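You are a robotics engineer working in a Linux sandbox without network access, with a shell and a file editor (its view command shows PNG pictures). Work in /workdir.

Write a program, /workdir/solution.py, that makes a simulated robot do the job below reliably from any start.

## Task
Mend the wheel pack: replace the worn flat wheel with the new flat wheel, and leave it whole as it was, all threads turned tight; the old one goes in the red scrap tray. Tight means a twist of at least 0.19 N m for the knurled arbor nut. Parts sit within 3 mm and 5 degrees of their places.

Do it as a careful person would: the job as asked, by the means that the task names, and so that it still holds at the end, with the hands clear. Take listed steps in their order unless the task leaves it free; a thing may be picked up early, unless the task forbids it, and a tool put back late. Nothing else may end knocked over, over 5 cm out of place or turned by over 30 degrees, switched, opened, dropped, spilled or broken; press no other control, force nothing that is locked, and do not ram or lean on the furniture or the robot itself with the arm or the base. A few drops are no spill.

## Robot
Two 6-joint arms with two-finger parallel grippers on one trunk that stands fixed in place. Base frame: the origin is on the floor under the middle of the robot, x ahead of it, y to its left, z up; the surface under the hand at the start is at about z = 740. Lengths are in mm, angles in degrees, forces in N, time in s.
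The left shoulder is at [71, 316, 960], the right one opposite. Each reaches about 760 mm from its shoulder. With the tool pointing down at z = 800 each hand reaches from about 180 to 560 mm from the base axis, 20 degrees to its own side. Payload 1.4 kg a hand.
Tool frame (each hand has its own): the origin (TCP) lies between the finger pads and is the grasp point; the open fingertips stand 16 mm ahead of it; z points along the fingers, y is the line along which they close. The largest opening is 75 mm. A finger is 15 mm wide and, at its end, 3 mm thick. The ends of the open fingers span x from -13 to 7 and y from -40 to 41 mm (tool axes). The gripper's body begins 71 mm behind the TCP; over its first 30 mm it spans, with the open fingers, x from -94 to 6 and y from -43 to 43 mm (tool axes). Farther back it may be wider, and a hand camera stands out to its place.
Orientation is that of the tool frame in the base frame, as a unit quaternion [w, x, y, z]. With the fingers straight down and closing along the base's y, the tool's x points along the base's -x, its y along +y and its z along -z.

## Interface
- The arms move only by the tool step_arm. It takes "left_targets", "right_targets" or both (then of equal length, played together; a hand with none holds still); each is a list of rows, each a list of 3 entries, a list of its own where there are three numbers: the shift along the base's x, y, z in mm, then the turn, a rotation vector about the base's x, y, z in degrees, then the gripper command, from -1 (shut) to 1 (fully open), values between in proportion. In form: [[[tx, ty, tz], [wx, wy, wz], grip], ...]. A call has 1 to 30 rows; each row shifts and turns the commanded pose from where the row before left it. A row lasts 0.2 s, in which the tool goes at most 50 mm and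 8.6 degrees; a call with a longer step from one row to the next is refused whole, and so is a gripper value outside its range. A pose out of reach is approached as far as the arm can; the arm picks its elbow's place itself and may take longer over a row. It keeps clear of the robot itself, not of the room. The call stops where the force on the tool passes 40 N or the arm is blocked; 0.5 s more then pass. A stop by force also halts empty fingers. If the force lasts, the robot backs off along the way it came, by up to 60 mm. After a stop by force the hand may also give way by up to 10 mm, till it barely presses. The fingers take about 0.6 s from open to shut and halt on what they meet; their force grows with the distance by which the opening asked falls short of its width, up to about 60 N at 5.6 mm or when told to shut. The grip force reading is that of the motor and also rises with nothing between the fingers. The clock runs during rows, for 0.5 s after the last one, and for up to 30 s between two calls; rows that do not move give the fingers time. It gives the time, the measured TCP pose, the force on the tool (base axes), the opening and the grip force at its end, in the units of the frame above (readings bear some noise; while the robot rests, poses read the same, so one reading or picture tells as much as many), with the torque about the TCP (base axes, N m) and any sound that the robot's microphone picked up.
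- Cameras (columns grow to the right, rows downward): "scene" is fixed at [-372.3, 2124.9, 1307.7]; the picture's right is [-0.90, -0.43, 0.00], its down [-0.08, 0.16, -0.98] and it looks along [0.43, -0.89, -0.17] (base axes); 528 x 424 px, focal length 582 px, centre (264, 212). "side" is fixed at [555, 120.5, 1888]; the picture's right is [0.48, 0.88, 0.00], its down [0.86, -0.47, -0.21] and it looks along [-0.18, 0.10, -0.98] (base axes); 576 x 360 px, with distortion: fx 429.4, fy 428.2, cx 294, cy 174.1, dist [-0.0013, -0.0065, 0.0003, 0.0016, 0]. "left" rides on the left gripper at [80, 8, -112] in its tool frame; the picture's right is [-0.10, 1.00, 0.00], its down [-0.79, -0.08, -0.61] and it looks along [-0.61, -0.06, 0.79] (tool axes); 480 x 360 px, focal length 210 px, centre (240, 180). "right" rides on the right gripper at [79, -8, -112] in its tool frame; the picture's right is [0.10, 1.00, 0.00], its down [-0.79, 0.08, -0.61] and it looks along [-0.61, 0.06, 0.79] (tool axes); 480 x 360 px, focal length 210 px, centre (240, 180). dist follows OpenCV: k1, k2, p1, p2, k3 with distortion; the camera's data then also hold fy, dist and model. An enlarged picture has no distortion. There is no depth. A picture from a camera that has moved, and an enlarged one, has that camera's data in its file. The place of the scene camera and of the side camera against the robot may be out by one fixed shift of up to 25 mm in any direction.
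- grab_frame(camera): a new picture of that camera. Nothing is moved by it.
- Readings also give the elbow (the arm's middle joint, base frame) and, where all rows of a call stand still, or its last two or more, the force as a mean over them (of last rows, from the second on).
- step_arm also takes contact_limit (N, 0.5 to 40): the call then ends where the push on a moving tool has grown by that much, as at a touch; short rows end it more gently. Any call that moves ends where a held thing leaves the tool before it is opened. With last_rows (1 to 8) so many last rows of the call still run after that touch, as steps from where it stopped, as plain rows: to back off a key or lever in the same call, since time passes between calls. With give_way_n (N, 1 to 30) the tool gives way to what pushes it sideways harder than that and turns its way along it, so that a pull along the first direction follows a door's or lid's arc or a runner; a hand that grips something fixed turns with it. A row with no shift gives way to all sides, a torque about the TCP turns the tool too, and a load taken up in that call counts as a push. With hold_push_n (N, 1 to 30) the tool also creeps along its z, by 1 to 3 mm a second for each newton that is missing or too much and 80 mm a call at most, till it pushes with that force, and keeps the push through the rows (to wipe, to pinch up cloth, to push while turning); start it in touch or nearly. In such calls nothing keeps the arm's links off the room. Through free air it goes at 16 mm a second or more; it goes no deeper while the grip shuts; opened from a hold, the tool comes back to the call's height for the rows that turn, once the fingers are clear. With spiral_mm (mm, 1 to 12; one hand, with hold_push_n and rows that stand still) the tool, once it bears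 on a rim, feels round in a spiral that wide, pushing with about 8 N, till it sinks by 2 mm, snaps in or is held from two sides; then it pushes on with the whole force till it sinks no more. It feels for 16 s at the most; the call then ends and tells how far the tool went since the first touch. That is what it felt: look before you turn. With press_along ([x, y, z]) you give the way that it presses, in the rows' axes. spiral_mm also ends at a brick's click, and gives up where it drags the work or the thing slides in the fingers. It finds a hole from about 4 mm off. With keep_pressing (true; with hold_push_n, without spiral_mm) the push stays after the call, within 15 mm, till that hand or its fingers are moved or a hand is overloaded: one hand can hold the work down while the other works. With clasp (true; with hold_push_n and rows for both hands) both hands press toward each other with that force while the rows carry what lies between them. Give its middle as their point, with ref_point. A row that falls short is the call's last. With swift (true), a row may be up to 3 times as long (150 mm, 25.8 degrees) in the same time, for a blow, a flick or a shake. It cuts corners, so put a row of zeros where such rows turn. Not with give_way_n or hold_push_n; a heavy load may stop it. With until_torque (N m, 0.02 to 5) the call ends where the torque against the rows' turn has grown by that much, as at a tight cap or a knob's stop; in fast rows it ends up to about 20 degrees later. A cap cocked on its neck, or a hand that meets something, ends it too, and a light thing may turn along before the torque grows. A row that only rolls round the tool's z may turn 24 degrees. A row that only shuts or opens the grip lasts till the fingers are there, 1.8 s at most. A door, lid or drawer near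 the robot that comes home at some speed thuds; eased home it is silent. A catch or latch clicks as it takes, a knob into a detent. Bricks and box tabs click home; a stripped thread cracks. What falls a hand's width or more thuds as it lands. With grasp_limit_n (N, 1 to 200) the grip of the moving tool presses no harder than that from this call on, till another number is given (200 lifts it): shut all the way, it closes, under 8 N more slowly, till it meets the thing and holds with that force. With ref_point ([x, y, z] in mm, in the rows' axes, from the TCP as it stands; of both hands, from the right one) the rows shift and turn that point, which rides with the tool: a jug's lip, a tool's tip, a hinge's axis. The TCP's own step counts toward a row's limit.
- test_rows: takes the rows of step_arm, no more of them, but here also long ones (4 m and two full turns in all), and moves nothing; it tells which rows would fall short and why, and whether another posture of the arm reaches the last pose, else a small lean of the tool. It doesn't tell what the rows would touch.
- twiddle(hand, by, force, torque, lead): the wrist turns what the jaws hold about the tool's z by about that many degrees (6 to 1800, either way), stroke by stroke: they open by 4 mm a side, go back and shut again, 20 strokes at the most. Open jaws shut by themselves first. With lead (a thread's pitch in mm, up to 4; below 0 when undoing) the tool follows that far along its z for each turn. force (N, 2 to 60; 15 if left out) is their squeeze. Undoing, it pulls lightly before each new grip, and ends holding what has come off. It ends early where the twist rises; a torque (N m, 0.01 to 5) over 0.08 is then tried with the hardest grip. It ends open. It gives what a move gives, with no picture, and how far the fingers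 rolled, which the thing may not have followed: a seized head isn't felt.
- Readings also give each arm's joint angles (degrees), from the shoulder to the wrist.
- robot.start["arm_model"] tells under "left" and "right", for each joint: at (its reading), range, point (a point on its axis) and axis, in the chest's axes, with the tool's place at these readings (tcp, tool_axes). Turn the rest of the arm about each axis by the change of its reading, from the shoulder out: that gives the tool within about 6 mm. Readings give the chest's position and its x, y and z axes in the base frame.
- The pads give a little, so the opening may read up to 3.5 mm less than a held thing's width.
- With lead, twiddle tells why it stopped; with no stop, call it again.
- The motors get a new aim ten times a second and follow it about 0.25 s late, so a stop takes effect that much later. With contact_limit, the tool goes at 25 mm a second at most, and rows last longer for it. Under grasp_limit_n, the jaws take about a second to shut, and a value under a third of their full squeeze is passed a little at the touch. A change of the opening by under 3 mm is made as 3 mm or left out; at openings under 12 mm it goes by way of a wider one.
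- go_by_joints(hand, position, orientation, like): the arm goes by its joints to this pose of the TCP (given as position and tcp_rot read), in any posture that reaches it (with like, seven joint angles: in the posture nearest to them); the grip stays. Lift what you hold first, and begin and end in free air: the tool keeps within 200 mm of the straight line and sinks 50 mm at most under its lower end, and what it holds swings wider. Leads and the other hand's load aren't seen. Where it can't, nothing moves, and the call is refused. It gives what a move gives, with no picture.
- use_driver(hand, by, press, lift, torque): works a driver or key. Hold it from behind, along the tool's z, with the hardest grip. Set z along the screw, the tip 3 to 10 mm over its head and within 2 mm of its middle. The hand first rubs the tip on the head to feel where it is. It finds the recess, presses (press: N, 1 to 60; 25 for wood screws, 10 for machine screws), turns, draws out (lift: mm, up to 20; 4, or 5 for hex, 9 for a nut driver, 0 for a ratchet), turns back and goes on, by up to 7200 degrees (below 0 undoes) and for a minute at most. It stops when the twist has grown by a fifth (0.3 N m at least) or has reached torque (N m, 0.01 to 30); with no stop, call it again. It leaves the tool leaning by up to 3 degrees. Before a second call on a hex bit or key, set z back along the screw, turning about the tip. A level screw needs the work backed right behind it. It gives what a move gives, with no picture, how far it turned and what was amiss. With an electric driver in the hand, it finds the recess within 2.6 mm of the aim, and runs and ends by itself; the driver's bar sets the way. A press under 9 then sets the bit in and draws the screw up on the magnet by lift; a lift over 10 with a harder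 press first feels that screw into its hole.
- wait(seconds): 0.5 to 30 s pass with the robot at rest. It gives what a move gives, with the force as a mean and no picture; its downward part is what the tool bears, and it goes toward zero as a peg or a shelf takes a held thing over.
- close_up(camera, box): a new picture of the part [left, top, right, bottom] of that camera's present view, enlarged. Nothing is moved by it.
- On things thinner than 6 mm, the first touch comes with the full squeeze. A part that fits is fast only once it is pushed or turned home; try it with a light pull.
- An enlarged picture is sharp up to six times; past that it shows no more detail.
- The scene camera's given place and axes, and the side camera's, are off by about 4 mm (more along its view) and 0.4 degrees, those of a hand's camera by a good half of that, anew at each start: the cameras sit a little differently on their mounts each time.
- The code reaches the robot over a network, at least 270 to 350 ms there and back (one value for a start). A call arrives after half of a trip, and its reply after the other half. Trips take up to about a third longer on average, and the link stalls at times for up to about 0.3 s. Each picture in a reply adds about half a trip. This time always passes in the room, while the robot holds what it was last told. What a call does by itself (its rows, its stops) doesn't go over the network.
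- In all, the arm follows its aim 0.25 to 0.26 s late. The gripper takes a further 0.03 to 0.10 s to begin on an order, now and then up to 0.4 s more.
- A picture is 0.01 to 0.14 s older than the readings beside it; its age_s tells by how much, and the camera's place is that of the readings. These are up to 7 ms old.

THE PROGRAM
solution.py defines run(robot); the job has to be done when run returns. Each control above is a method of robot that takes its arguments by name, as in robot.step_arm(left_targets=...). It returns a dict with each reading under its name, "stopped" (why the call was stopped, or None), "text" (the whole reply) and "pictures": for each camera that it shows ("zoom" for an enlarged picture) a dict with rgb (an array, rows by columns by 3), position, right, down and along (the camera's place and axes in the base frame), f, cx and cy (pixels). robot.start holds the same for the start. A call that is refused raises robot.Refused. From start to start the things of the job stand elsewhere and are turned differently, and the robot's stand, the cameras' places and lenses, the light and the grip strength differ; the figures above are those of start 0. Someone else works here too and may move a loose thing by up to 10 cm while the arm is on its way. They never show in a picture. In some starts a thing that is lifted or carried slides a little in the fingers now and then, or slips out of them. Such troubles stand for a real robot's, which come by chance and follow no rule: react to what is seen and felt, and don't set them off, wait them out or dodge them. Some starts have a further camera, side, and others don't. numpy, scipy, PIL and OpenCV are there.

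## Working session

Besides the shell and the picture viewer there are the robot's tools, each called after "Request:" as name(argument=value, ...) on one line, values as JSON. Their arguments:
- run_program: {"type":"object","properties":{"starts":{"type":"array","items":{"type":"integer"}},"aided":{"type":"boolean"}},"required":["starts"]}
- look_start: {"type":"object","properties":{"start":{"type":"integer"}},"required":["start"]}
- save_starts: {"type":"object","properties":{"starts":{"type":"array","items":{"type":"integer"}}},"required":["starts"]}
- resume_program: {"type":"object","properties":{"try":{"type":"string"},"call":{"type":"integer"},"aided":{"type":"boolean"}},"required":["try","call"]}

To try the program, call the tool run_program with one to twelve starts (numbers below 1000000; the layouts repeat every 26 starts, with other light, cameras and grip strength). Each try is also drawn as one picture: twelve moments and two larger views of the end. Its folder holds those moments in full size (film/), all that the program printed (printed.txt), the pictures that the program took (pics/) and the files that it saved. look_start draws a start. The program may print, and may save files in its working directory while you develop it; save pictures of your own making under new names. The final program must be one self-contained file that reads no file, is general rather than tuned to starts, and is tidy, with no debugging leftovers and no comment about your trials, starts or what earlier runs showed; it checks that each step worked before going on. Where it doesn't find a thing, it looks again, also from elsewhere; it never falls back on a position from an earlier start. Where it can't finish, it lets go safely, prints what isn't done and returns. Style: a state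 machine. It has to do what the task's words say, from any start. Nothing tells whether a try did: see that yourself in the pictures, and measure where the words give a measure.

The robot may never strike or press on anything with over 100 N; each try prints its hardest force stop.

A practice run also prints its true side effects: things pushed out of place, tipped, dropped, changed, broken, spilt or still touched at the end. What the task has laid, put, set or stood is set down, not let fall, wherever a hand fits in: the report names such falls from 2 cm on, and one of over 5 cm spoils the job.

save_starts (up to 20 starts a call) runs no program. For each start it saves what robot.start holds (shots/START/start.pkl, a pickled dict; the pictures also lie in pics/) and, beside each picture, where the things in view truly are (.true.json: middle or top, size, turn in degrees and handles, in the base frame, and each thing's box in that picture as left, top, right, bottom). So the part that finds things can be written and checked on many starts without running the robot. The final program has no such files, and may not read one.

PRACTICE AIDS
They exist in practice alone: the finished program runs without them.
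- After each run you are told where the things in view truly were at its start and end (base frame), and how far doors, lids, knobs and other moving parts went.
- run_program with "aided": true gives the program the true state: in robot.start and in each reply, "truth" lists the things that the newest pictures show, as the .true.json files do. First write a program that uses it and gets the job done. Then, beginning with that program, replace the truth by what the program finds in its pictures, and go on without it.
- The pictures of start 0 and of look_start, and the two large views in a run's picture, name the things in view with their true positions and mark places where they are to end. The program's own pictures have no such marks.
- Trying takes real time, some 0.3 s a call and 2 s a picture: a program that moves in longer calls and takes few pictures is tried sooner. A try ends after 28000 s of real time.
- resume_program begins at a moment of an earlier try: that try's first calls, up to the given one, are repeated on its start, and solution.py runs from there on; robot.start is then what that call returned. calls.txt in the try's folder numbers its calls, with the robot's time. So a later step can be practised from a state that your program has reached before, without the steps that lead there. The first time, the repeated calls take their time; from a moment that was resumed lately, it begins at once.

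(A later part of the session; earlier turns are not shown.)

```bash
cd /workdir; cat > summ.py <<'E'
import json,glob,pickle
for s in range(26):
    th={}
    for f in glob.glob(f'shots/{s}/pics/*.true.json'):
        for t in json.load(open(f))['things']:
            if 'centre' in t:
                th.setdefault(t['name'],dict(t,cams=[]))['cams'].append(f.split('_')[-1].split('.')[0])
    d=pickle.load(open(f'shots/{s}/start.pkl','rb'))
    print('START',s,list(d['pictures']),d['left_position'],d['right_position'],d['chest position'], d['left_tcp_rot'], d['right_tcp_rot'])
    for n,t in sorted(th.items(),key=lambda a:a[1]['centre'][2]): print('   ',n,t['centre'],t['size'],t['yaw'],t['tilt'],t['foot_top_z'],t['cams'])
E
python3 summ.py
```

```text
START 0 ['scene', 'right', 'left', 'side'] [174.7, 532.7, 1019.8] [398.9, -300.5, 884.2] [-0.1, -0.0, 960.1] [-0.002, -0.002, 1.0, 0.004] [0.001, -0.001, 1.0, -0.001]
    new flat wheel [456.0, 25.0, 750.0] [100.0, 100.0, 21.0] -39.0 0 [740.0, 761.0] ['side', 'scene', 'right', 'left']
    red scrap tray [463.0, -155.0, 751.0] [140.0, 150.0, 22.0] -90.0 0 [740.0, 762.0] ['side', 'scene', 'right', 'left']
    worn flat wheel [503.0, 415.0, 794.0] [100.0, 100.0, 21.0] -90.0 0 [784.0, 805.0] ['side', 'scene', 'right', 'left']
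    bevel wheel [503.0, 415.0, 814.0] [90.0, 90.0, 18.0] -90.0 0 [805.0, 823.0] ['side', 'scene', 'right', 'left']
    dish wheel [503.0, 415.0, 841.0] [80.0, 80.0, 16.0] -90.0 0 [833.0, 849.0] ['side', 'scene', 'right', 'left']
    knurled arbor nut [503.0, 415.0, 857.0] [38.0, 38.0, 16.0] -90.0 0 [849.0, 865.0] ['side', 'scene', 'right', 'left']
START 1 ['scene', 'right', 'left', 'side'] [219.0, 502.4, 1020.0] [400.3, -299.6, 884.3] [-0.1, -0.1, 960.2] [0.0, -0.001, 1.0, 0.005] [0.004, -0.001, 1.0, 0.001]
    new flat wheel [678.0, -112.0, 750.0] [100.0, 100.0, 21.0] -5.0 0 [740.0, 761.0] ['side', 'scene', 'right', 'left']
    red scrap tray [513.0, -255.0, 751.0] [140.0, 150.0, 22.0] -90.0 0 [740.0, 762.0] ['side', 'scene', 'right', 'left']
    desk code reader [503.0, 55.0, 769.0] [80.0, 46.0, 58.0] -80.0 0 [740.0, 798.0] ['side', 'scene', 'right', 'left']
    worn flat wheel [553.0, 315.0, 794.0] [100.0, 100.0, 21.0] -90.0 0 [784.0, 805.0] ['side', 'scene', 'right', 'left']
    bevel wheel [553.0, 315.0, 814.0] [90.0, 90.0, 18.0] -90.0 0 [805.0, 823.0] ['side', 'scene', 'right', 'left']
    thick spacer [553.0, 315.0, 828.0] [40.0, 40.0, 10.0] -90.0 0 [823.0, 833.0] ['side', 'scene', 'right', 'left']
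    dish wheel [553.0, 315.0, 841.0] [80.0, 80.0, 16.0] -90.0 0 [833.0, 849.0] ['side', 'scene', 'right', 'left']
    knurled arbor nut [553.0, 315.0, 857.0] [38.0, 38.0, 16.0] -90.0 0 [849.0, 865.0] ['side', 'scene', 'right', 'left']
START 2 ['scene', 'right', 'left', 'side'] [219.8, 505.8, 1020.1] [399.8, -300.2, 884.3] [0.0, -0.1, 960.1] [-0.001, -0.002, 1.0, 0.004] [0.002, -0.002, 1.0, -0.002]
    new flat wheel [480.0, -88.0, 750.0] [100.0, 100.0, 21.0] -147.0 0 [740.0, 761.0] ['side', 'scene', 'right', 'left']
    red scrap tray [513.0, -255.0, 751.0] [140.0, 150.0, 22.0] -90.0 0 [740.0, 762.0] ['side', 'scene', 'right', 'left']
    desk code reader [503.0, 55.0, 769.0] [80.0, 46.0, 58.0] -80.0 0 [740.0, 798.0] ['side', 'scene', 'right', 'left']
    worn flat wheel [553.0, 315.0, 794.0] [100.0, 100.0, 21.0] -90.0 0 [784.0, 805.0] ['side', 'scene', 'right', 'left']
    bevel wheel [553.0, 315.0, 814.0] [90.0, 90.0, 18.0] -90.0 0 [805.0, 823.0] ['side', 'scene', 'right', 'left']
    thick spacer [553.0, 315.0, 828.0] [40.0, 40.0, 10.0] -90.0 0 [823.0, 833.0] ['side', 'scene', 'right', 'left']
    dish wheel [553.0, 315.0, 841.0] [80.0, 80.0, 16.0] -90.0 0 [833.0, 849.0] ['side', 'scene', 'right', 'left']
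    knurled arbor nut [553.0, 315.0, 857.0] [38.0, 38.0, 16.0] -90.0 0 [849.0, 865.0] ['side', 'scene', 'right', 'left']
START 3 ['scene', 'right', 'left', 'side'] [243.8, 479.6, 1017.3] [257.9, -91.7, 1020.3] [-0.1, -0.0, 960.2] [-0.003, 0.0, 1.0, 0.004] [0.001, -0.002, 1.0, 0.0]
    new flat wheel [579.0, 95.0, 750.0] [100.0, 100.0, 21.0] 120.0 0 [740.0, 761.0] ['side', 'scene', 'right', 'left']
    red scrap tray [521.0, -277.0, 751.0] [140.0, 150.0, 22.0] -21.0 0 [740.0, 762.0] ['side', 'scene', 'right', 'left']
    desk code reader [503.0, -45.0, 769.0] [80.0, 46.0, 58.0] -80.0 0 [740.0, 798.0] ['side', 'scene', 'right', 'left']
    worn flat wheel [553.0, 215.0, 794.0] [100.0, 100.0, 21.0] -90.0 0 [784.0, 805.0] ['side', 'scene', 'right', 'left']
    bevel wheel [553.0, 215.0, 814.0] [90.0, 90.0, 18.0] -90.0 0 [805.0, 823.0] ['side', 'scene', 'right', 'left']
    thick spacer [553.0, 215.0, 828.0] [40.0, 40.0, 10.0] -90.0 0 [823.0, 833.0] ['side', 'scene', 'right', 'left']
    dish wheel [553.0, 215.0, 841.0] [80.0, 80.0, 16.0] -90.0 0 [833.0, 849.0] ['side', 'scene', 'right', 'left']
    knurled arbor nut [553.0, 215.0, 857.0] [38.0, 38.0, 16.0] -90.0 0 [849.0, 865.0] ['side', 'scene', 'right', 'left']
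START 4 ['scene', 'right', 'left', 'side'] [220.1, 506.7, 1019.7] [269.2, -45.9, 1019.3] [0.0, 0.1, 960.1] [-0.001, -0.001, 1.0, 0.006] [0.002, -0.001, 1.0, 0.004]
    new flat wheel [484.0, -94.0, 750.0] [100.0, 100.0, 21.0] -114.0 0 [740.0, 761.0] ['side', 'scene', 'right', 'left']
    red scrap tray [513.0, -255.0, 751.0] [140.0, 150.0, 22.0] -90.0 0 [740.0, 762.0] ['side', 'scene', 'right', 'left']
    desk code reader [503.0, 55.0, 769.0] [80.0, 46.0, 58.0] -80.0 0 [740.0, 798.0] ['side', 'scene', 'right', 'left']
    worn flat wheel [553.0, 315.0, 794.0] [100.0, 100.0, 21.0] -90.0 0 [784.0, 805.0] ['side', 'scene', 'right', 'left']
    bevel wheel [553.0, 315.0, 814.0] [90.0, 90.0, 18.0] -90.0 0 [805.0, 823.0] ['side', 'scene', 'right', 'left']
    thick spacer [553.0, 315.0, 828.0] [40.0, 40.0, 10.0] -90.0 0 [823.0, 833.0] ['side', 'scene', 'right', 'left']
    dish wheel [553.0, 315.0, 841.0] [80.0, 80.0, 16.0] -90.0 0 [833.0, 849.0] ['side', 'scene', 'right', 'left']
    knurled arbor nut [553.0, 315.0, 857.0] [38.0, 38.0, 16.0] -90.0 0 [849.0, 865.0] ['side', 'scene', 'right', 'left']
START 5 ['scene', 'right', 'left', 'side'] [218.3, 501.4, 1020.4] [266.0, -64.6, 1020.4] [0.1, -0.0, 960.0] [-0.001, -0.002, 1.0, 0.005] [0.002, -0.001, 1.0, 0.004]
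    new flat wheel [451.0, -73.0, 750.0] [100.0, 100.0, 21.0] 24.0 0 [740.0, 761.0] ['side', 'scene', 'right', 'left']
    red scrap tray [513.0, -255.0, 751.0] [140.0, 150.0, 22.0] -90.0 0 [740.0, 762.0] ['side', 'scene', 'right', 'left']
    desk code reader [503.0, 55.0, 769.0] [80.0, 46.0, 58.0] -80.0 0 [740.0, 798.0] ['side', 'scene', 'right', 'left']
    worn flat wheel [553.0, 315.0, 794.0] [100.0, 100.0, 21.0] -90.0 0 [784.0, 805.0] ['side', 'scene', 'right', 'left']
    bevel wheel [553.0, 315.0, 814.0] [90.0, 90.0, 18.0] -90.0 0 [805.0, 823.0] ['side', 'scene', 'right', 'left']
    thick spacer [553.0, 315.0, 828.0] [40.0, 40.0, 10.0] -90.0 0 [823.0, 833.0] ['side', 'scene', 'right', 'left']
    dish wheel [553.0, 315.0, 841.0] [80.0, 80.0, 16.0] -90.0 0 [833.0, 849.0] ['side', 'scene', 'right', 'left']
    knurled arbor nut [553.0, 315.0, 857.0] [38.0, 38.0, 16.0] -90.0 0 [849.0, 865.0] ['side', 'scene', 'right', 'left']
START 6 ['scene', 'right', 'left', 'side'] [233.1, 491.2, 1020.2] [399.7, -300.3, 884.2] [-0.1, -0.1, 959.9] [-0.001, -0.002, 1.0, 0.006] [0.002, -0.001, 1.0, -0.001]
    new flat wheel [477.0, 81.0, 750.0] [100.0, 100.0, 21.0] 166.0 0 [740.0, 761.0] ['side', 'scene', 'right', 'left']
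    red scrap tray [470.0, -184.0, 751.0] [140.0, 150.0, 22.0] 88.0 0 [740.0, 762.0] ['side', 'scene', 'right', 'left']
    desk code reader [503.0, -45.0, 769.0] [80.0, 46.0, 58.0] -80.0 0 [740.0, 798.0] ['side', 'scene', 'right', 'left']
    worn flat wheel [553.0, 215.0, 794.0] [100.0, 100.0, 21.0] -90.0 0 [784.0, 805.0] ['side', 'scene', 'right', 'left']
    bevel wheel [553.0, 215.0, 814.0] [90.0, 90.0, 18.0] -90.0 0 [805.0, 823.0] ['side', 'scene', 'right', 'left']
    thick spacer [553.0, 215.0, 828.0] [40.0, 40.0, 10.0] -90.0 0 [823.0, 833.0] ['side', 'scene', 'right', 'left']
    dish wheel [553.0, 215.0, 841.0] [80.0, 80.0, 16.0] -90.0 0 [833.0, 849.0] ['side', 'scene', 'right', 'left']
    knurled arbor nut [553.0, 215.0, 857.0] [38.0, 38.0, 16.0] -90.0 0 [849.0, 865.0] ['side', 'scene', 'right', 'left']
START 7 ['scene', 'right', 'left', 'side'] [220.2, 507.1, 1020.0] [264.9, -69.1, 1020.4] [-0.2, -0.1, 959.9] [-0.002, -0.001, 1.0, 0.005] [0.001, -0.001, 1.0, 0.0]
    new flat wheel [383.0, -73.0, 750.0] [100.0, 100.0, 21.0] -145.0 0 [740.0, 761.0] ['side', 'scene', 'right', 'left']
    red scrap tray [513.0, -255.0, 751.0] [140.0, 150.0, 22.0] -90.0 0 [740.0, 762.0] ['side', 'scene', 'right', 'left']
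    desk code reader [503.0, 55.0, 769.0] [80.0, 46.0, 58.0] -80.0 0 [740.0, 798.0] ['side', 'scene', 'right', 'left']
    worn flat wheel [553.0, 315.0, 794.0] [100.0, 100.0, 21.0] -90.0 0 [784.0, 805.0] ['side', 'scene', 'right', 'left']
    bevel wheel [553.0, 315.0, 814.0] [90.0, 90.0, 18.0] -90.0 0 [805.0, 823.0] ['side', 'scene', 'right', 'left']
    thick spacer [553.0, 315.0, 828.0] [40.0, 40.0, 10.0] -90.0 0 [823.0, 833.0] ['side', 'scene', 'right', 'left']
    dish wheel [553.0, 315.0, 841.0] [80.0, 80.0, 16.0] -90.0 0 [833.0, 849.0] ['side', 'scene', 'right', 'left']
    knurled arbor nut [553.0, 315.0, 857.0] [38.0, 38.0, 16.0] -90.0 0 [849.0, 865.0] ['side', 'scene', 'right', 'left']
START 8 ['scene', 'right', 'left', 'side'] [239.2, 485.1, 1019.8] [266.7, -56.0, 1020.7] [-0.1, 0.0, 959.8] [-0.001, -0.001, 1.0, 0.005] [-0.002, -0.001, 1.0, -0.002]
    new flat wheel [398.0, -139.0, 750.0] [100.0, 100.0, 21.0] 9.0 0 [740.0, 761.0] ['side', 'scene', 'right', 'left']
    desk code reader [503.0, -45.0, 769.0] [80.0, 46.0, 58.0] -80.0 0 [740.0, 798.0] ['side', 'scene', 'right', 'left']
    worn flat wheel [553.0, 215.0, 794.0] [100.0, 100.0, 21.0] -90.0 0 [784.0, 805.0] ['side', 'scene', 'right', 'left']
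    bevel wheel [553.0, 215.0, 814.0] [90.0, 90.0, 18.0] -90.0 0 [805.0, 823.0] ['side', 'scene', 'right', 'left']
    thick spacer [553.0, 215.0, 828.0] [40.0, 40.0, 10.0] -90.0 0 [823.0, 833.0] ['side', 'scene', 'right', 'left']
    dish wheel [553.0, 215.0, 841.0] [80.0, 80.0, 16.0] -90.0 0 [833.0, 849.0] ['side', 'scene', 'right', 'left']
    knurled arbor nut [553.0, 215.0, 857.0] [38.0, 38.0, 16.0] -90.0 0 [849.0, 865.0] ['side', 'scene', 'right', 'left']
START 9 ['scene', 'right', 'left', 'side'] [219.6, 506.1, 1021.7] [268.6, -54.2, 1020.4] [-0.1, 0.0, 960.1] [-0.002, -0.002, 1.0, 0.006] [0.003, -0.001, 1.0, 0.0]
    new flat wheel [497.0, 171.0, 750.0] [100.0, 100.0, 21.0] -168.0 0 [740.0, 761.0] ['side', 'scene', 'right', 'left']
    red scrap tray [513.0, -255.0, 751.0] [140.0, 150.0, 22.0] -90.0 0 [740.0, 762.0] ['side', 'scene', 'right', 'left']
    desk code reader [503.0, 55.0, 769.0] [80.0, 46.0, 58.0] -80.0 0 [740.0, 798.0] ['side', 'scene', 'right', 'left']
    worn flat wheel [553.0, 315.0, 794.0] [100.0, 100.0, 21.0] -90.0 0 [784.0, 805.0] ['side', 'scene', 'right', 'left']
    bevel wheel [553.0, 315.0, 814.0] [90.0, 90.0, 18.0] -90.0 0 [805.0, 823.0] ['side', 'scene', 'right', 'left']
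    dish wheel [553.0, 315.0, 841.0] [80.0, 80.0, 16.0] -90.0 0 [833.0, 849.0] ['side', 'scene', 'right', 'left']
    knurled arbor nut [553.0, 315.0, 857.0] [38.0, 38.0, 16.0] -90.0 0 [849.0, 865.0] ['side', 'scene', 'right', 'left']
START 10 ['scene', 'right', 'left', 'side'] [164.8, 537.1, 1021.1] [399.0, -301.0, 884.4] [-0.2, -0.1, 960.1] [-0.002, -0.001, 1.0, 0.005] [0.0, -0.001, 1.0, -0.002]
    new flat wheel [492.0, 276.0, 750.0] [100.0, 100.0, 21.0] 81.0 0 [740.0, 761.0] ['side', 'scene', 'right', 'left']
    red scrap tray [413.0, -155.0, 751.0] [140.0, 150.0, 22.0] -90.0 0 [740.0, 762.0] ['side', 'scene', 'right', 'left']
    worn flat wheel [453.0, 415.0, 794.0] [100.0, 100.0, 21.0] -90.0 0 [784.0, 805.0] ['side', 'scene', 'right', 'left']
    bevel wheel [453.0, 415.0, 814.0] [90.0, 90.0, 18.0] -90.0 0 [805.0, 823.0] ['side', 'scene', 'right', 'left']
    thick spacer [453.0, 415.0, 828.0] [40.0, 40.0, 10.0] -90.0 0 [823.0, 833.0] ['side', 'scene', 'right', 'left']
    dish wheel [453.0, 415.0, 841.0] [80.0, 80.0, 16.0] -90.0 0 [833.0, 849.0] ['side', 'scene', 'right', 'left']
    knurled arbor nut [453.0, 415.0, 857.0] [38.0, 38.0, 16.0] -90.0 0 [849.0, 865.0] ['side', 'scene', 'right', 'left']
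START 11 ['scene', 'right', 'left', 'side'] [237.8, 492.5, 1020.3] [263.9, -72.2, 1020.5] [-0.1, 0.1, 959.8] [-0.002, -0.001, 1.0, 0.005] [0.001, -0.001, 1.0, 0.001]
    new flat wheel [626.0, 68.0, 750.0] [100.0, 100.0, 21.0] -171.0 0 [740.0, 761.0] ['side', 'scene', 'right', 'left']
    red scrap tray [513.0, -305.0, 751.0] [140.0, 150.0, 22.0] -90.0 0 [740.0, 762.0] ['side', 'scene', 'right', 'left']
    desk code reader [503.0, 5.0, 769.0] [80.0, 46.0, 58.0] -80.0 0 [740.0, 798.0] ['side', 'scene', 'right', 'left']
    worn flat wheel [553.0, 265.0, 794.0] [100.0, 100.0, 21.0] -90.0 0 [784.0, 805.0] ['side', 'scene', 'right', 'left']
    bevel wheel [553.0, 265.0, 814.0] [90.0, 90.0, 18.0] -90.0 0 [805.0, 823.0] ['side', 'scene', 'right', 'left']
    dish wheel [553.0, 265.0, 841.0] [80.0, 80.0, 16.0] -90.0 0 [833.0, 849.0] ['side', 'scene', 'right', 'left']
    knurled arbor nut [553.0, 265.0, 857.0] [38.0, 38.0, 16.0] -90.0 0 [849.0, 865.0] ['side', 'scene', 'right', 'left']
START 12 ['scene', 'right', 'left', 'side'] [164.8, 538.9, 1020.2] [399.7, -300.2, 884.1] [-0.0, -0.0, 960.0] [-0.002, -0.002, 1.0, 0.004] [0.002, -0.001, 1.0, 0.0]
    new flat wheel [367.0, 15.0, 750.0] [100.0, 100.0, 21.0] 15.0 0 [740.0, 761.0] ['side', 'scene', 'right', 'left']
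    red scrap tray [413.0, -155.0, 751.0] [140.0, 150.0, 22.0] -90.0 0 [740.0, 762.0] ['side', 'scene', 'right', 'left']
    worn flat wheel [453.0, 415.0, 794.0] [100.0, 100.0, 21.0] -90.0 0 [784.0, 805.0] ['side', 'scene', 'right', 'left']
    bevel wheel [453.0, 415.0, 814.0] [90.0, 90.0, 18.0] -90.0 0 [805.0, 823.0] ['side', 'scene', 'right', 'left']
    thick spacer [453.0, 415.0, 828.0] [40.0, 40.0, 10.0] -90.0 0 [823.0, 833.0] ['side', 'scene', 'right', 'left']
    dish wheel [453.0, 415.0, 841.0] [80.0, 80.0, 16.0] -90.0 0 [833.0, 849.0] ['side', 'scene', 'right', 'left']
    knurled arbor nut [453.0, 415.0, 857.0] [38.0, 38.0, 16.0] -90.0 0 [849.0, 865.0] ['side', 'scene', 'right', 'left']
START 13 ['scene', 'right', 'left', 'side'] [236.5, 487.6, 1019.8] [268.2, -50.8, 1020.1] [0.2, -0.1, 960.2] [0.0, -0.001, 1.0, 0.004] [0.0, -0.001, 1.0, 0.003]
    new flat wheel [440.0, -134.0, 750.0] [100.0, 100.0, 21.0] -81.0 0 [740.0, 761.0] ['side', 'scene', 'right', 'left']
    red scrap tray [513.0, -305.0, 751.0] [140.0, 150.0, 22.0] -90.0 0 [740.0, 762.0] ['side', 'scene', 'right', 'left']
    desk code reader [503.0, 5.0, 769.0] [80.0, 46.0, 58.0] -80.0 0 [740.0, 798.0] ['side', 'scene', 'right', 'left']
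    worn flat wheel [553.0, 265.0, 794.0] [100.0, 100.0, 21.0] -90.0 0 [784.0, 805.0] ['side', 'scene', 'right', 'left']
    bevel wheel [553.0, 265.0, 814.0] [90.0, 90.0, 18.0] -90.0 0 [805.0, 823.0] ['side', 'scene', 'right', 'left']
    thick spacer [553.0, 265.0, 828.0] [40.0, 40.0, 10.0] -90.0 0 [823.0, 833.0] ['side', 'scene', 'right', 'left']
    dish wheel [553.0, 265.0, 841.0] [80.0, 80.0, 16.0] -90.0 0 [833.0, 849.0] ['side', 'scene', 'right', 'left']
    knurled arbor nut [553.0, 265.0, 857.0] [38.0, 38.0, 16.0] -90.0 0 [849.0, 865.0] ['side', 'scene', 'right', 'left']
START 14 ['scene', 'right', 'left', 'side'] [236.0, 487.3, 1020.3] [262.6, -78.9, 1020.2] [-0.1, -0.1, 960.0] [-0.001, -0.001, 1.0, 0.004] [0.002, 0.0, 1.0, 0.0]
    new flat wheel [463.0, 140.0, 750.0] [100.0, 100.0, 21.0] -7.0 0 [740.0, 761.0] ['side', 'scene', 'right', 'left']
    red scrap tray [513.0, -305.0, 751.0] [140.0, 150.0, 22.0] -90.0 0 [740.0, 762.0] ['side', 'scene', 'right', 'left']
    desk code reader [503.0, 5.0, 769.0] [80.0, 46.0, 58.0] -80.0 0 [740.0, 798.0] ['side', 'scene', 'right', 'left']
    worn flat wheel [553.0, 265.0, 794.0] [100.0, 100.0, 21.0] -90.0 0 [784.0, 805.0] ['side', 'scene', 'right', 'left']
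    bevel wheel [553.0, 265.0, 814.0] [90.0, 90.0, 18.0] -90.0 0 [805.0, 823.0] ['side', 'scene', 'right', 'left']
    thick spacer [553.0, 265.0, 828.0] [40.0, 40.0, 10.0] -90.0 0 [823.0, 833.0] ['side', 'scene', 'right', 'left']
    dish wheel [553.0, 265.0, 841.0] [80.0, 80.0, 16.0] -90.0 0 [833.0, 849.0] ['side', 'scene', 'right', 'left']
    knurled arbor nut [553.0, 265.0, 857.0] [38.0, 38.0, 16.0] -90.0 0 [849.0, 865.0] ['side', 'scene', 'right', 'left']
START 15 ['scene', 'right', 'left', 'side'] [219.8, 506.0, 1020.3] [266.8, -58.5, 1020.7] [-0.0, -0.0, 960.1] [-0.002, -0.002, 1.0, 0.004] [0.0, -0.001, 1.0, 0.003]
    new flat wheel [665.0, -72.0, 750.0] [100.0, 100.0, 21.0] -14.0 0 [740.0, 761.0] ['side', 'scene', 'right', 'left']
    red scrap tray [513.0, -255.0, 751.0] [140.0, 150.0, 22.0] -90.0 0 [740.0, 762.0] ['side', 'scene', 'right', 'left']
    desk code reader [503.0, 55.0, 769.0] [80.0, 46.0, 58.0] -80.0 0 [740.0, 798.0] ['side', 'scene', 'right', 'left']
    worn flat wheel [553.0, 315.0, 794.0] [100.0, 100.0, 21.0] -90.0 0 [784.0, 805.0] ['side', 'scene', 'right', 'left']
    bevel wheel [553.0, 315.0, 814.0] [90.0, 90.0, 18.0] -90.0 0 [805.0, 823.0] ['side', 'scene', 'right', 'left']
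    thick spacer [553.0, 315.0, 828.0] [40.0, 40.0, 10.0] -90.0 0 [823.0, 833.0] ['side', 'scene', 'right', 'left']
    dish wheel [553.0, 315.0, 841.0] [80.0, 80.0, 16.0] -90.0 0 [833.0, 849.0] ['side', 'scene', 'right', 'left']
    knurled arbor nut [553.0, 315.0, 857.0] [38.0, 38.0, 16.0] -90.0 0 [849.0, 865.0] ['side', 'scene', 'right', 'left']
START 16 ['scene', 'right', 'left', 'side'] [218.6, 502.4, 1020.0] [271.4, -51.7, 1019.8] [0.1, -0.0, 960.1] [-0.002, -0.001, 1.0, 0.005] [0.008, -0.001, 1.0, 0.008]
    new flat wheel [433.0, -87.0, 750.0] [100.0, 100.0, 21.0] -19.0 0 [740.0, 761.0] ['side', 'scene', 'right', 'left']
    red scrap tray [513.0, -255.0, 751.0] [140.0, 150.0, 22.0] -90.0 0 [740.0, 762.0] ['side', 'scene', 'right', 'left']
    desk code reader [503.0, 55.0, 769.0] [80.0, 46.0, 58.0] -80.0 0 [740.0, 798.0] ['side', 'scene', 'right', 'left']
    worn flat wheel [553.0, 315.0, 794.0] [100.0, 100.0, 21.0] -90.0 0 [784.0, 805.0] ['side', 'scene', 'right', 'left']
    bevel wheel [553.0, 315.0, 814.0] [90.0, 90.0, 18.0] -90.0 0 [805.0, 823.0] ['side', 'scene', 'right', 'left']
    thick spacer [553.0, 315.0, 828.0] [40.0, 40.0, 10.0] -90.0 0 [823.0, 833.0] ['side', 'scene', 'right', 'left']
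    dish wheel [553.0, 315.0, 841.0] [80.0, 80.0, 16.0] -90.0 0 [833.0, 849.0] ['side', 'scene', 'right', 'left']
    knurled arbor nut [553.0, 315.0, 857.0] [38.0, 38.0, 16.0] -90.0 0 [849.0, 865.0] ['side', 'scene', 'right', 'left']
START 17 ['scene', 'right', 'left', 'side'] [201.2, 519.4, 1021.3] [400.3, -299.8, 884.3] [-0.0, -0.1, 960.1] [-0.002, -0.001, 1.0, 0.005] [0.004, -0.001, 1.0, 0.001]
    new flat wheel [441.0, -25.0, 750.0] [100.0, 100.0, 21.0] 113.0 0 [740.0, 761.0] ['side', 'scene', 'right', 'left']
    red scrap tray [513.0, -205.0, 751.0] [140.0, 150.0, 22.0] -90.0 0 [740.0, 762.0] ['side', 'scene', 'right', 'left']
    desk code reader [503.0, 105.0, 769.0] [80.0, 46.0, 58.0] -80.0 0 [740.0, 798.0] ['side', 'scene', 'right', 'left']
    worn flat wheel [553.0, 365.0, 794.0] [100.0, 100.0, 21.0] -90.0 0 [784.0, 805.0] ['side', 'scene', 'right', 'left']
    bevel wheel [553.0, 365.0, 814.0] [90.0, 90.0, 18.0] -90.0 0 [805.0, 823.0] ['side', 'scene', 'right', 'left']
    thick spacer [553.0, 365.0, 828.0] [40.0, 40.0, 10.0] -90.0 0 [823.0, 833.0] ['side', 'scene', 'right', 'left']
    dish wheel [553.0, 365.0, 841.0] [80.0, 80.0, 16.0] -90.0 0 [833.0, 849.0] ['side', 'scene', 'right', 'left']
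    knurled arbor nut [553.0, 365.0, 857.0] [38.0, 38.0, 16.0] -90.0 0 [849.0, 865.0] ['side', 'scene', 'right', 'left']
START 18 ['scene', 'right', 'left', 'side'] [164.4, 536.0, 1021.1] [399.4, -301.1, 884.3] [-0.1, 0.1, 960.1] [-0.002, -0.002, 1.0, 0.004] [0.002, 0.0, 1.0, -0.003]
    new flat wheel [317.0, 12.0, 750.0] [100.0, 100.0, 21.0] -157.0 0 [740.0, 761.0] ['side', 'scene', 'right', 'left']
    red scrap tray [413.0, -155.0, 751.0] [140.0, 150.0, 22.0] -90.0 0 [740.0, 762.0] ['side', 'scene', 'right', 'left']
    worn flat wheel [453.0, 415.0, 794.0] [100.0, 100.0, 21.0] -90.0 0 [784.0, 805.0] ['side', 'scene', 'right', 'left']
    bevel wheel [453.0, 415.0, 814.0] [90.0, 90.0, 18.0] -90.0 0 [805.0, 823.0] ['side', 'scene', 'right', 'left']
    thick spacer [453.0, 415.0, 828.0] [40.0, 40.0, 10.0] -90.0 0 [823.0, 833.0] ['side', 'scene', 'right', 'left']
    dish wheel [453.0, 415.0, 841.0] [80.0, 80.0, 16.0] -90.0 0 [833.0, 849.0] ['side', 'scene', 'right', 'left']
    knurled arbor nut [453.0, 415.0, 857.0] [38.0, 38.0, 16.0] -90.0 0 [849.0, 865.0] ['side', 'scene', 'right', 'left']
START 19 ['scene', 'right', 'left', 'side'] [220.0, 508.0, 1020.4] [266.1, -57.0, 1020.9] [-0.1, -0.1, 960.0] [-0.002, -0.001, 1.0, 0.005] [-0.003, -0.001, 1.0, -0.001]
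    new flat wheel [637.0, 185.0, 750.0] [100.0, 100.0, 21.0] 24.0 0 [740.0, 761.0] ['side', 'scene', 'right', 'left']
    red scrap tray [513.0, -255.0, 751.0] [140.0, 150.0, 22.0] -90.0 0 [740.0, 762.0] ['side', 'scene', 'right', 'left']
    desk code reader [503.0, 55.0, 769.0] [80.0, 46.0, 58.0] -80.0 0 [740.0, 798.0] ['side', 'scene', 'right', 'left']
    worn flat wheel [553.0, 315.0, 794.0] [100.0, 100.0, 21.0] -90.0 0 [784.0, 805.0] ['side', 'scene', 'right', 'left']
    bevel wheel [553.0, 315.0, 814.0] [90.0, 90.0, 18.0] -90.0 0 [805.0, 823.0] ['side', 'scene', 'right', 'left']
    thick spacer [553.0, 315.0, 828.0] [40.0, 40.0, 10.0] -90.0 0 [823.0, 833.0] ['side', 'scene', 'right', 'left']
    dish wheel [553.0, 315.0, 841.0] [80.0, 80.0, 16.0] -90.0 0 [833.0, 849.0] ['side', 'scene', 'right', 'left']
    knurled arbor nut [553.0, 315.0, 857.0] [38.0, 38.0, 16.0] -90.0 0 [849.0, 865.0] ['side', 'scene', 'right', 'left']
START 20 ['scene', 'right', 'left', 'side'] [242.7, 482.1, 1019.1] [259.0, -86.7, 1020.4] [-0.0, -0.1, 959.9] [-0.001, -0.002, 1.0, 0.004] [0.0, -0.001, 1.0, 0.002]
    new flat wheel [634.0, -71.0, 750.0] [100.0, 100.0, 21.0] 72.0 0 [740.0, 761.0] ['side', 'scene', 'right', 'left']
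    red scrap tray [547.0, -256.0, 751.0] [140.0, 150.0, 22.0] 1.0 0 [740.0, 762.0] ['side', 'scene', 'right', 'left']
    desk code reader [503.0, -45.0, 769.0] [80.0, 46.0, 58.0] -80.0 0 [740.0, 798.0] ['side', 'scene', 'right', 'left']
    worn flat wheel [553.0, 215.0, 794.0] [100.0, 100.0, 21.0] -90.0 0 [784.0, 805.0] ['side', 'scene', 'right', 'left']
    bevel wheel [553.0, 215.0, 814.0] [90.0, 90.0, 18.0] -90.0 0 [805.0, 823.0] ['side', 'scene', 'right', 'left']
    thick spacer [553.0, 215.0, 828.0] [40.0, 40.0, 10.0] -90.0 0 [823.0, 833.0] ['side', 'scene', 'right', 'left']
    dish wheel [553.0, 215.0, 841.0] [80.0, 80.0, 16.0] -90.0 0 [833.0, 849.0] ['side', 'scene', 'right', 'left']
    knurled arbor nut [553.0, 215.0, 857.0] [38.0, 38.0, 16.0] -90.0 0 [849.0, 865.0] ['side', 'scene', 'right', 'left']
START 21 ['scene', 'right', 'left', 'side'] [236.4, 487.6, 1018.8] [271.8, -45.0, 1019.4] [0.2, -0.2, 960.0] [-0.001, -0.001, 1.0, 0.004] [0.007, -0.001, 1.0, 0.011]
    new flat wheel [466.0, -136.0, 750.0] [100.0, 100.0, 21.0] -18.0 0 [740.0, 761.0] ['side', 'scene', 'right', 'left']
    red scrap tray [513.0, -305.0, 751.0] [140.0, 150.0, 22.0] -90.0 0 [740.0, 762.0] ['side', 'scene', 'right', 'left']
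    desk code reader [503.0, 5.0, 769.0] [80.0, 46.0, 58.0] -80.0 0 [740.0, 798.0] ['side', 'scene', 'right', 'left']
    worn flat wheel [553.0, 265.0, 794.0] [100.0, 100.0, 21.0] -90.0 0 [784.0, 805.0] ['side', 'scene', 'right', 'left']
    bevel wheel [553.0, 265.0, 814.0] [90.0, 90.0, 18.0] -90.0 0 [805.0, 823.0] ['side', 'scene', 'right', 'left']
    thick spacer [553.0, 265.0, 828.0] [40.0, 40.0, 10.0] -90.0 0 [823.0, 833.0] ['side', 'scene', 'right', 'left']
    dish wheel [553.0, 265.0, 841.0] [80.0, 80.0, 16.0] -90.0 0 [833.0, 849.0] ['side', 'scene', 'right', 'left']
    knurled arbor nut [553.0, 265.0, 857.0] [38.0, 38.0, 16.0] -90.0 0 [849.0, 865.0] ['side', 'scene', 'right', 'left']
START 22 ['scene', 'right', 'left', 'side'] [253.7, 471.9, 1018.9] [258.4, -88.4, 1020.4] [-0.0, -0.1, 960.0] [0.0, -0.001, 1.0, 0.004] [0.0, -0.001, 1.0, 0.003]
    new flat wheel [448.0, -177.0, 750.0] [100.0, 100.0, 21.0] -69.0 0 [740.0, 761.0] ['side', 'scene', 'right', 'left']
    desk code reader [503.0, -45.0, 769.0] [80.0, 46.0, 58.0] -80.0 0 [740.0, 798.0] ['side', 'scene', 'right', 'left']
    worn flat wheel [553.0, 215.0, 794.0] [100.0, 100.0, 21.0] -90.0 0 [784.0, 805.0] ['side', 'scene', 'right', 'left']
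    bevel wheel [553.0, 215.0, 814.0] [90.0, 90.0, 18.0] -90.0 0 [805.0, 823.0] ['side', 'scene', 'right', 'left']
    thick spacer [553.0, 215.0, 828.0] [40.0, 40.0, 10.0] -90.0 0 [823.0, 833.0] ['side', 'scene', 'right', 'left']
    dish wheel [553.0, 215.0, 841.0] [80.0, 80.0, 16.0] -90.0 0 [833.0, 849.0] ['side', 'scene', 'right', 'left']
    knurled arbor nut [553.0, 215.0, 857.0] [38.0, 38.0, 16.0] -90.0 0 [849.0, 865.0] ['side', 'scene', 'right', 'left']
START 23 ['scene', 'right', 'left', 'side'] [174.4, 531.2, 1020.7] [400.0, -301.0, 884.4] [-0.1, -0.0, 960.1] [-0.002, -0.001, 1.0, 0.005] [0.002, -0.001, 1.0, -0.002]
    new flat wheel [380.0, 18.0, 750.0] [100.0, 100.0, 21.0] -146.0 0 [740.0, 761.0] ['side', 'scene', 'right', 'left']
    red scrap tray [463.0, -155.0, 751.0] [140.0, 150.0, 22.0] -90.0 0 [740.0, 762.0] ['side', 'scene', 'right', 'left']
    worn flat wheel [503.0, 415.0, 794.0] [100.0, 100.0, 21.0] -90.0 0 [784.0, 805.0] ['side', 'scene', 'right', 'left']
    bevel wheel [503.0, 415.0, 814.0] [90.0, 90.0, 18.0] -90.0 0 [805.0, 823.0] ['side', 'scene', 'right', 'left']
    thick spacer [503.0, 415.0, 828.0] [40.0, 40.0, 10.0] -90.0 0 [823.0, 833.0] ['side', 'scene', 'right', 'left']
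    dish wheel [503.0, 415.0, 841.0] [80.0, 80.0, 16.0] -90.0 0 [833.0, 849.0] ['side', 'scene', 'right', 'left']
    knurled arbor nut [503.0, 415.0, 857.0] [38.0, 38.0, 16.0] -90.0 0 [849.0, 865.0] ['side', 'scene', 'right', 'left']
START 24 ['scene', 'right', 'left', 'side'] [236.4, 487.3, 1019.6] [266.2, -60.0, 1020.7] [0.1, 0.0, 959.9] [-0.001, -0.002, 1.0, 0.005] [0.0, -0.001, 1.0, 0.003]
    new flat wheel [630.0, -130.0, 750.0] [100.0, 100.0, 21.0] -140.0 0 [740.0, 761.0] ['side', 'scene', 'right', 'left']
    red scrap tray [513.0, -305.0, 751.0] [140.0, 150.0, 22.0] -90.0 0 [740.0, 762.0] ['side', 'scene', 'right', 'left']
    desk code reader [503.0, 5.0, 769.0] [80.0, 46.0, 58.0] -80.0 0 [740.0, 798.0] ['side', 'scene', 'right', 'left']
    worn flat wheel [553.0, 265.0, 794.0] [100.0, 100.0, 21.0] -90.0 0 [784.0, 805.0] ['side', 'scene', 'right', 'left']
    bevel wheel [553.0, 265.0, 814.0] [90.0, 90.0, 18.0] -90.0 0 [805.0, 823.0] ['side', 'scene', 'right', 'left']
    thick spacer [553.0, 265.0, 828.0] [40.0, 40.0, 10.0] -90.0 0 [823.0, 833.0] ['side', 'scene', 'right', 'left']
    dish wheel [553.0, 265.0, 841.0] [80.0, 80.0, 16.0] -90.0 0 [833.0, 849.0] ['side', 'scene', 'right', 'left']
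    knurled arbor nut [553.0, 265.0, 857.0] [38.0, 38.0, 16.0] -90.0 0 [849.0, 865.0] ['side', 'scene', 'right', 'left']
START 25 ['scene', 'right', 'left', 'side'] [218.8, 501.6, 1020.6] [268.0, -51.9, 1020.0] [0.3, 0.0, 960.0] [-0.001, -0.001, 1.0, 0.004] [0.0, -0.001, 1.0, 0.003]
    new flat wheel [471.0, -83.0, 750.0] [100.0, 100.0, 21.0] -136.0 0 [740.0, 761.0] ['side', 'scene', 'right', 'left']
    red scrap tray [513.0, -255.0, 751.0] [140.0, 150.0, 22.0] -90.0 0 [740.0, 762.0] ['side', 'scene', 'right', 'left']
    desk code reader [503.0, 55.0, 769.0] [80.0, 46.0, 58.0] -80.0 0 [740.0, 798.0] ['side', 'scene', 'right', 'left']
    worn flat wheel [553.0, 315.0, 794.0] [100.0, 100.0, 21.0] -90.0 0 [784.0, 805.0] ['side', 'scene', 'right', 'left']
    bevel wheel [553.0, 315.0, 814.0] [90.0, 90.0, 18.0] -90.0 0 [805.0, 823.0] ['side', 'scene', 'right', 'left']
    thick spacer [553.0, 315.0, 828.0] [40.0, 40.0, 10.0] -90.0 0 [823.0, 833.0] ['side', 'scene', 'right', 'left']
    dish wheel [553.0, 315.0, 841.0] [80.0, 80.0, 16.0] -90.0 0 [833.0, 849.0] ['side', 'scene', 'right', 'left']
    knurled arbor nut [553.0, 315.0, 857.0] [38.0, 38.0, 16.0] -90.0 0 [849.0, 865.0] ['side', 'scene', 'right', 'left']
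```

```bash
cd /workdir; mkdir -p v; cat > mont.py <<'E'
import sys
from PIL import Image, ImageDraw
def mont(files,out,cols=3,scale=1.0,labels=None):
    ims=[Image.open(f).convert('RGB') if isinstance(f,str) else Image.fromarray(f) for f in files]
    w=int(max(i.width for i in ims)*scale);h=int(max(i.height for i in ims)*scale)
    rows=(len(ims)+cols-1)//cols
    M=Image.new('RGB',(w*cols,h*rows))
    for k,i in enumerate(ims):
        i=i.resize((int(i.width*scale),int(i.height*scale)),Image.LANCZOS)
        lab=labels[k] if labels else (files[k][-28:] if isinstance(files[k],str) else str(k))
        d=ImageDraw.Draw(i); d.rectangle([0,0,6*len(lab)+4,12],fill=(0,0,0)); d.text((2,0),lab,fill=(255,255,0))
        M.paste(i,((k%cols)*w,(k//cols)*h))
    M.save(out)
if __name__=='__main__':
    mont(sys.argv[4:],sys.argv[1],int(sys.argv[2]),float(sys.argv[3]))
E
python3 mont.py v/side_a.png 3 1 $(for s in 0 1 2 3 4 5 6 7 8 9 10 11; do echo shots/$s/pics/000_side.png; done)
python3 mont.py v/scene_a.png 3 1 $(for s in 0 1 2 3 4 5 6 7 8 9 10 11; do echo shots/$s/pics/000_scene.png; done)
```

```text
(no output)
```

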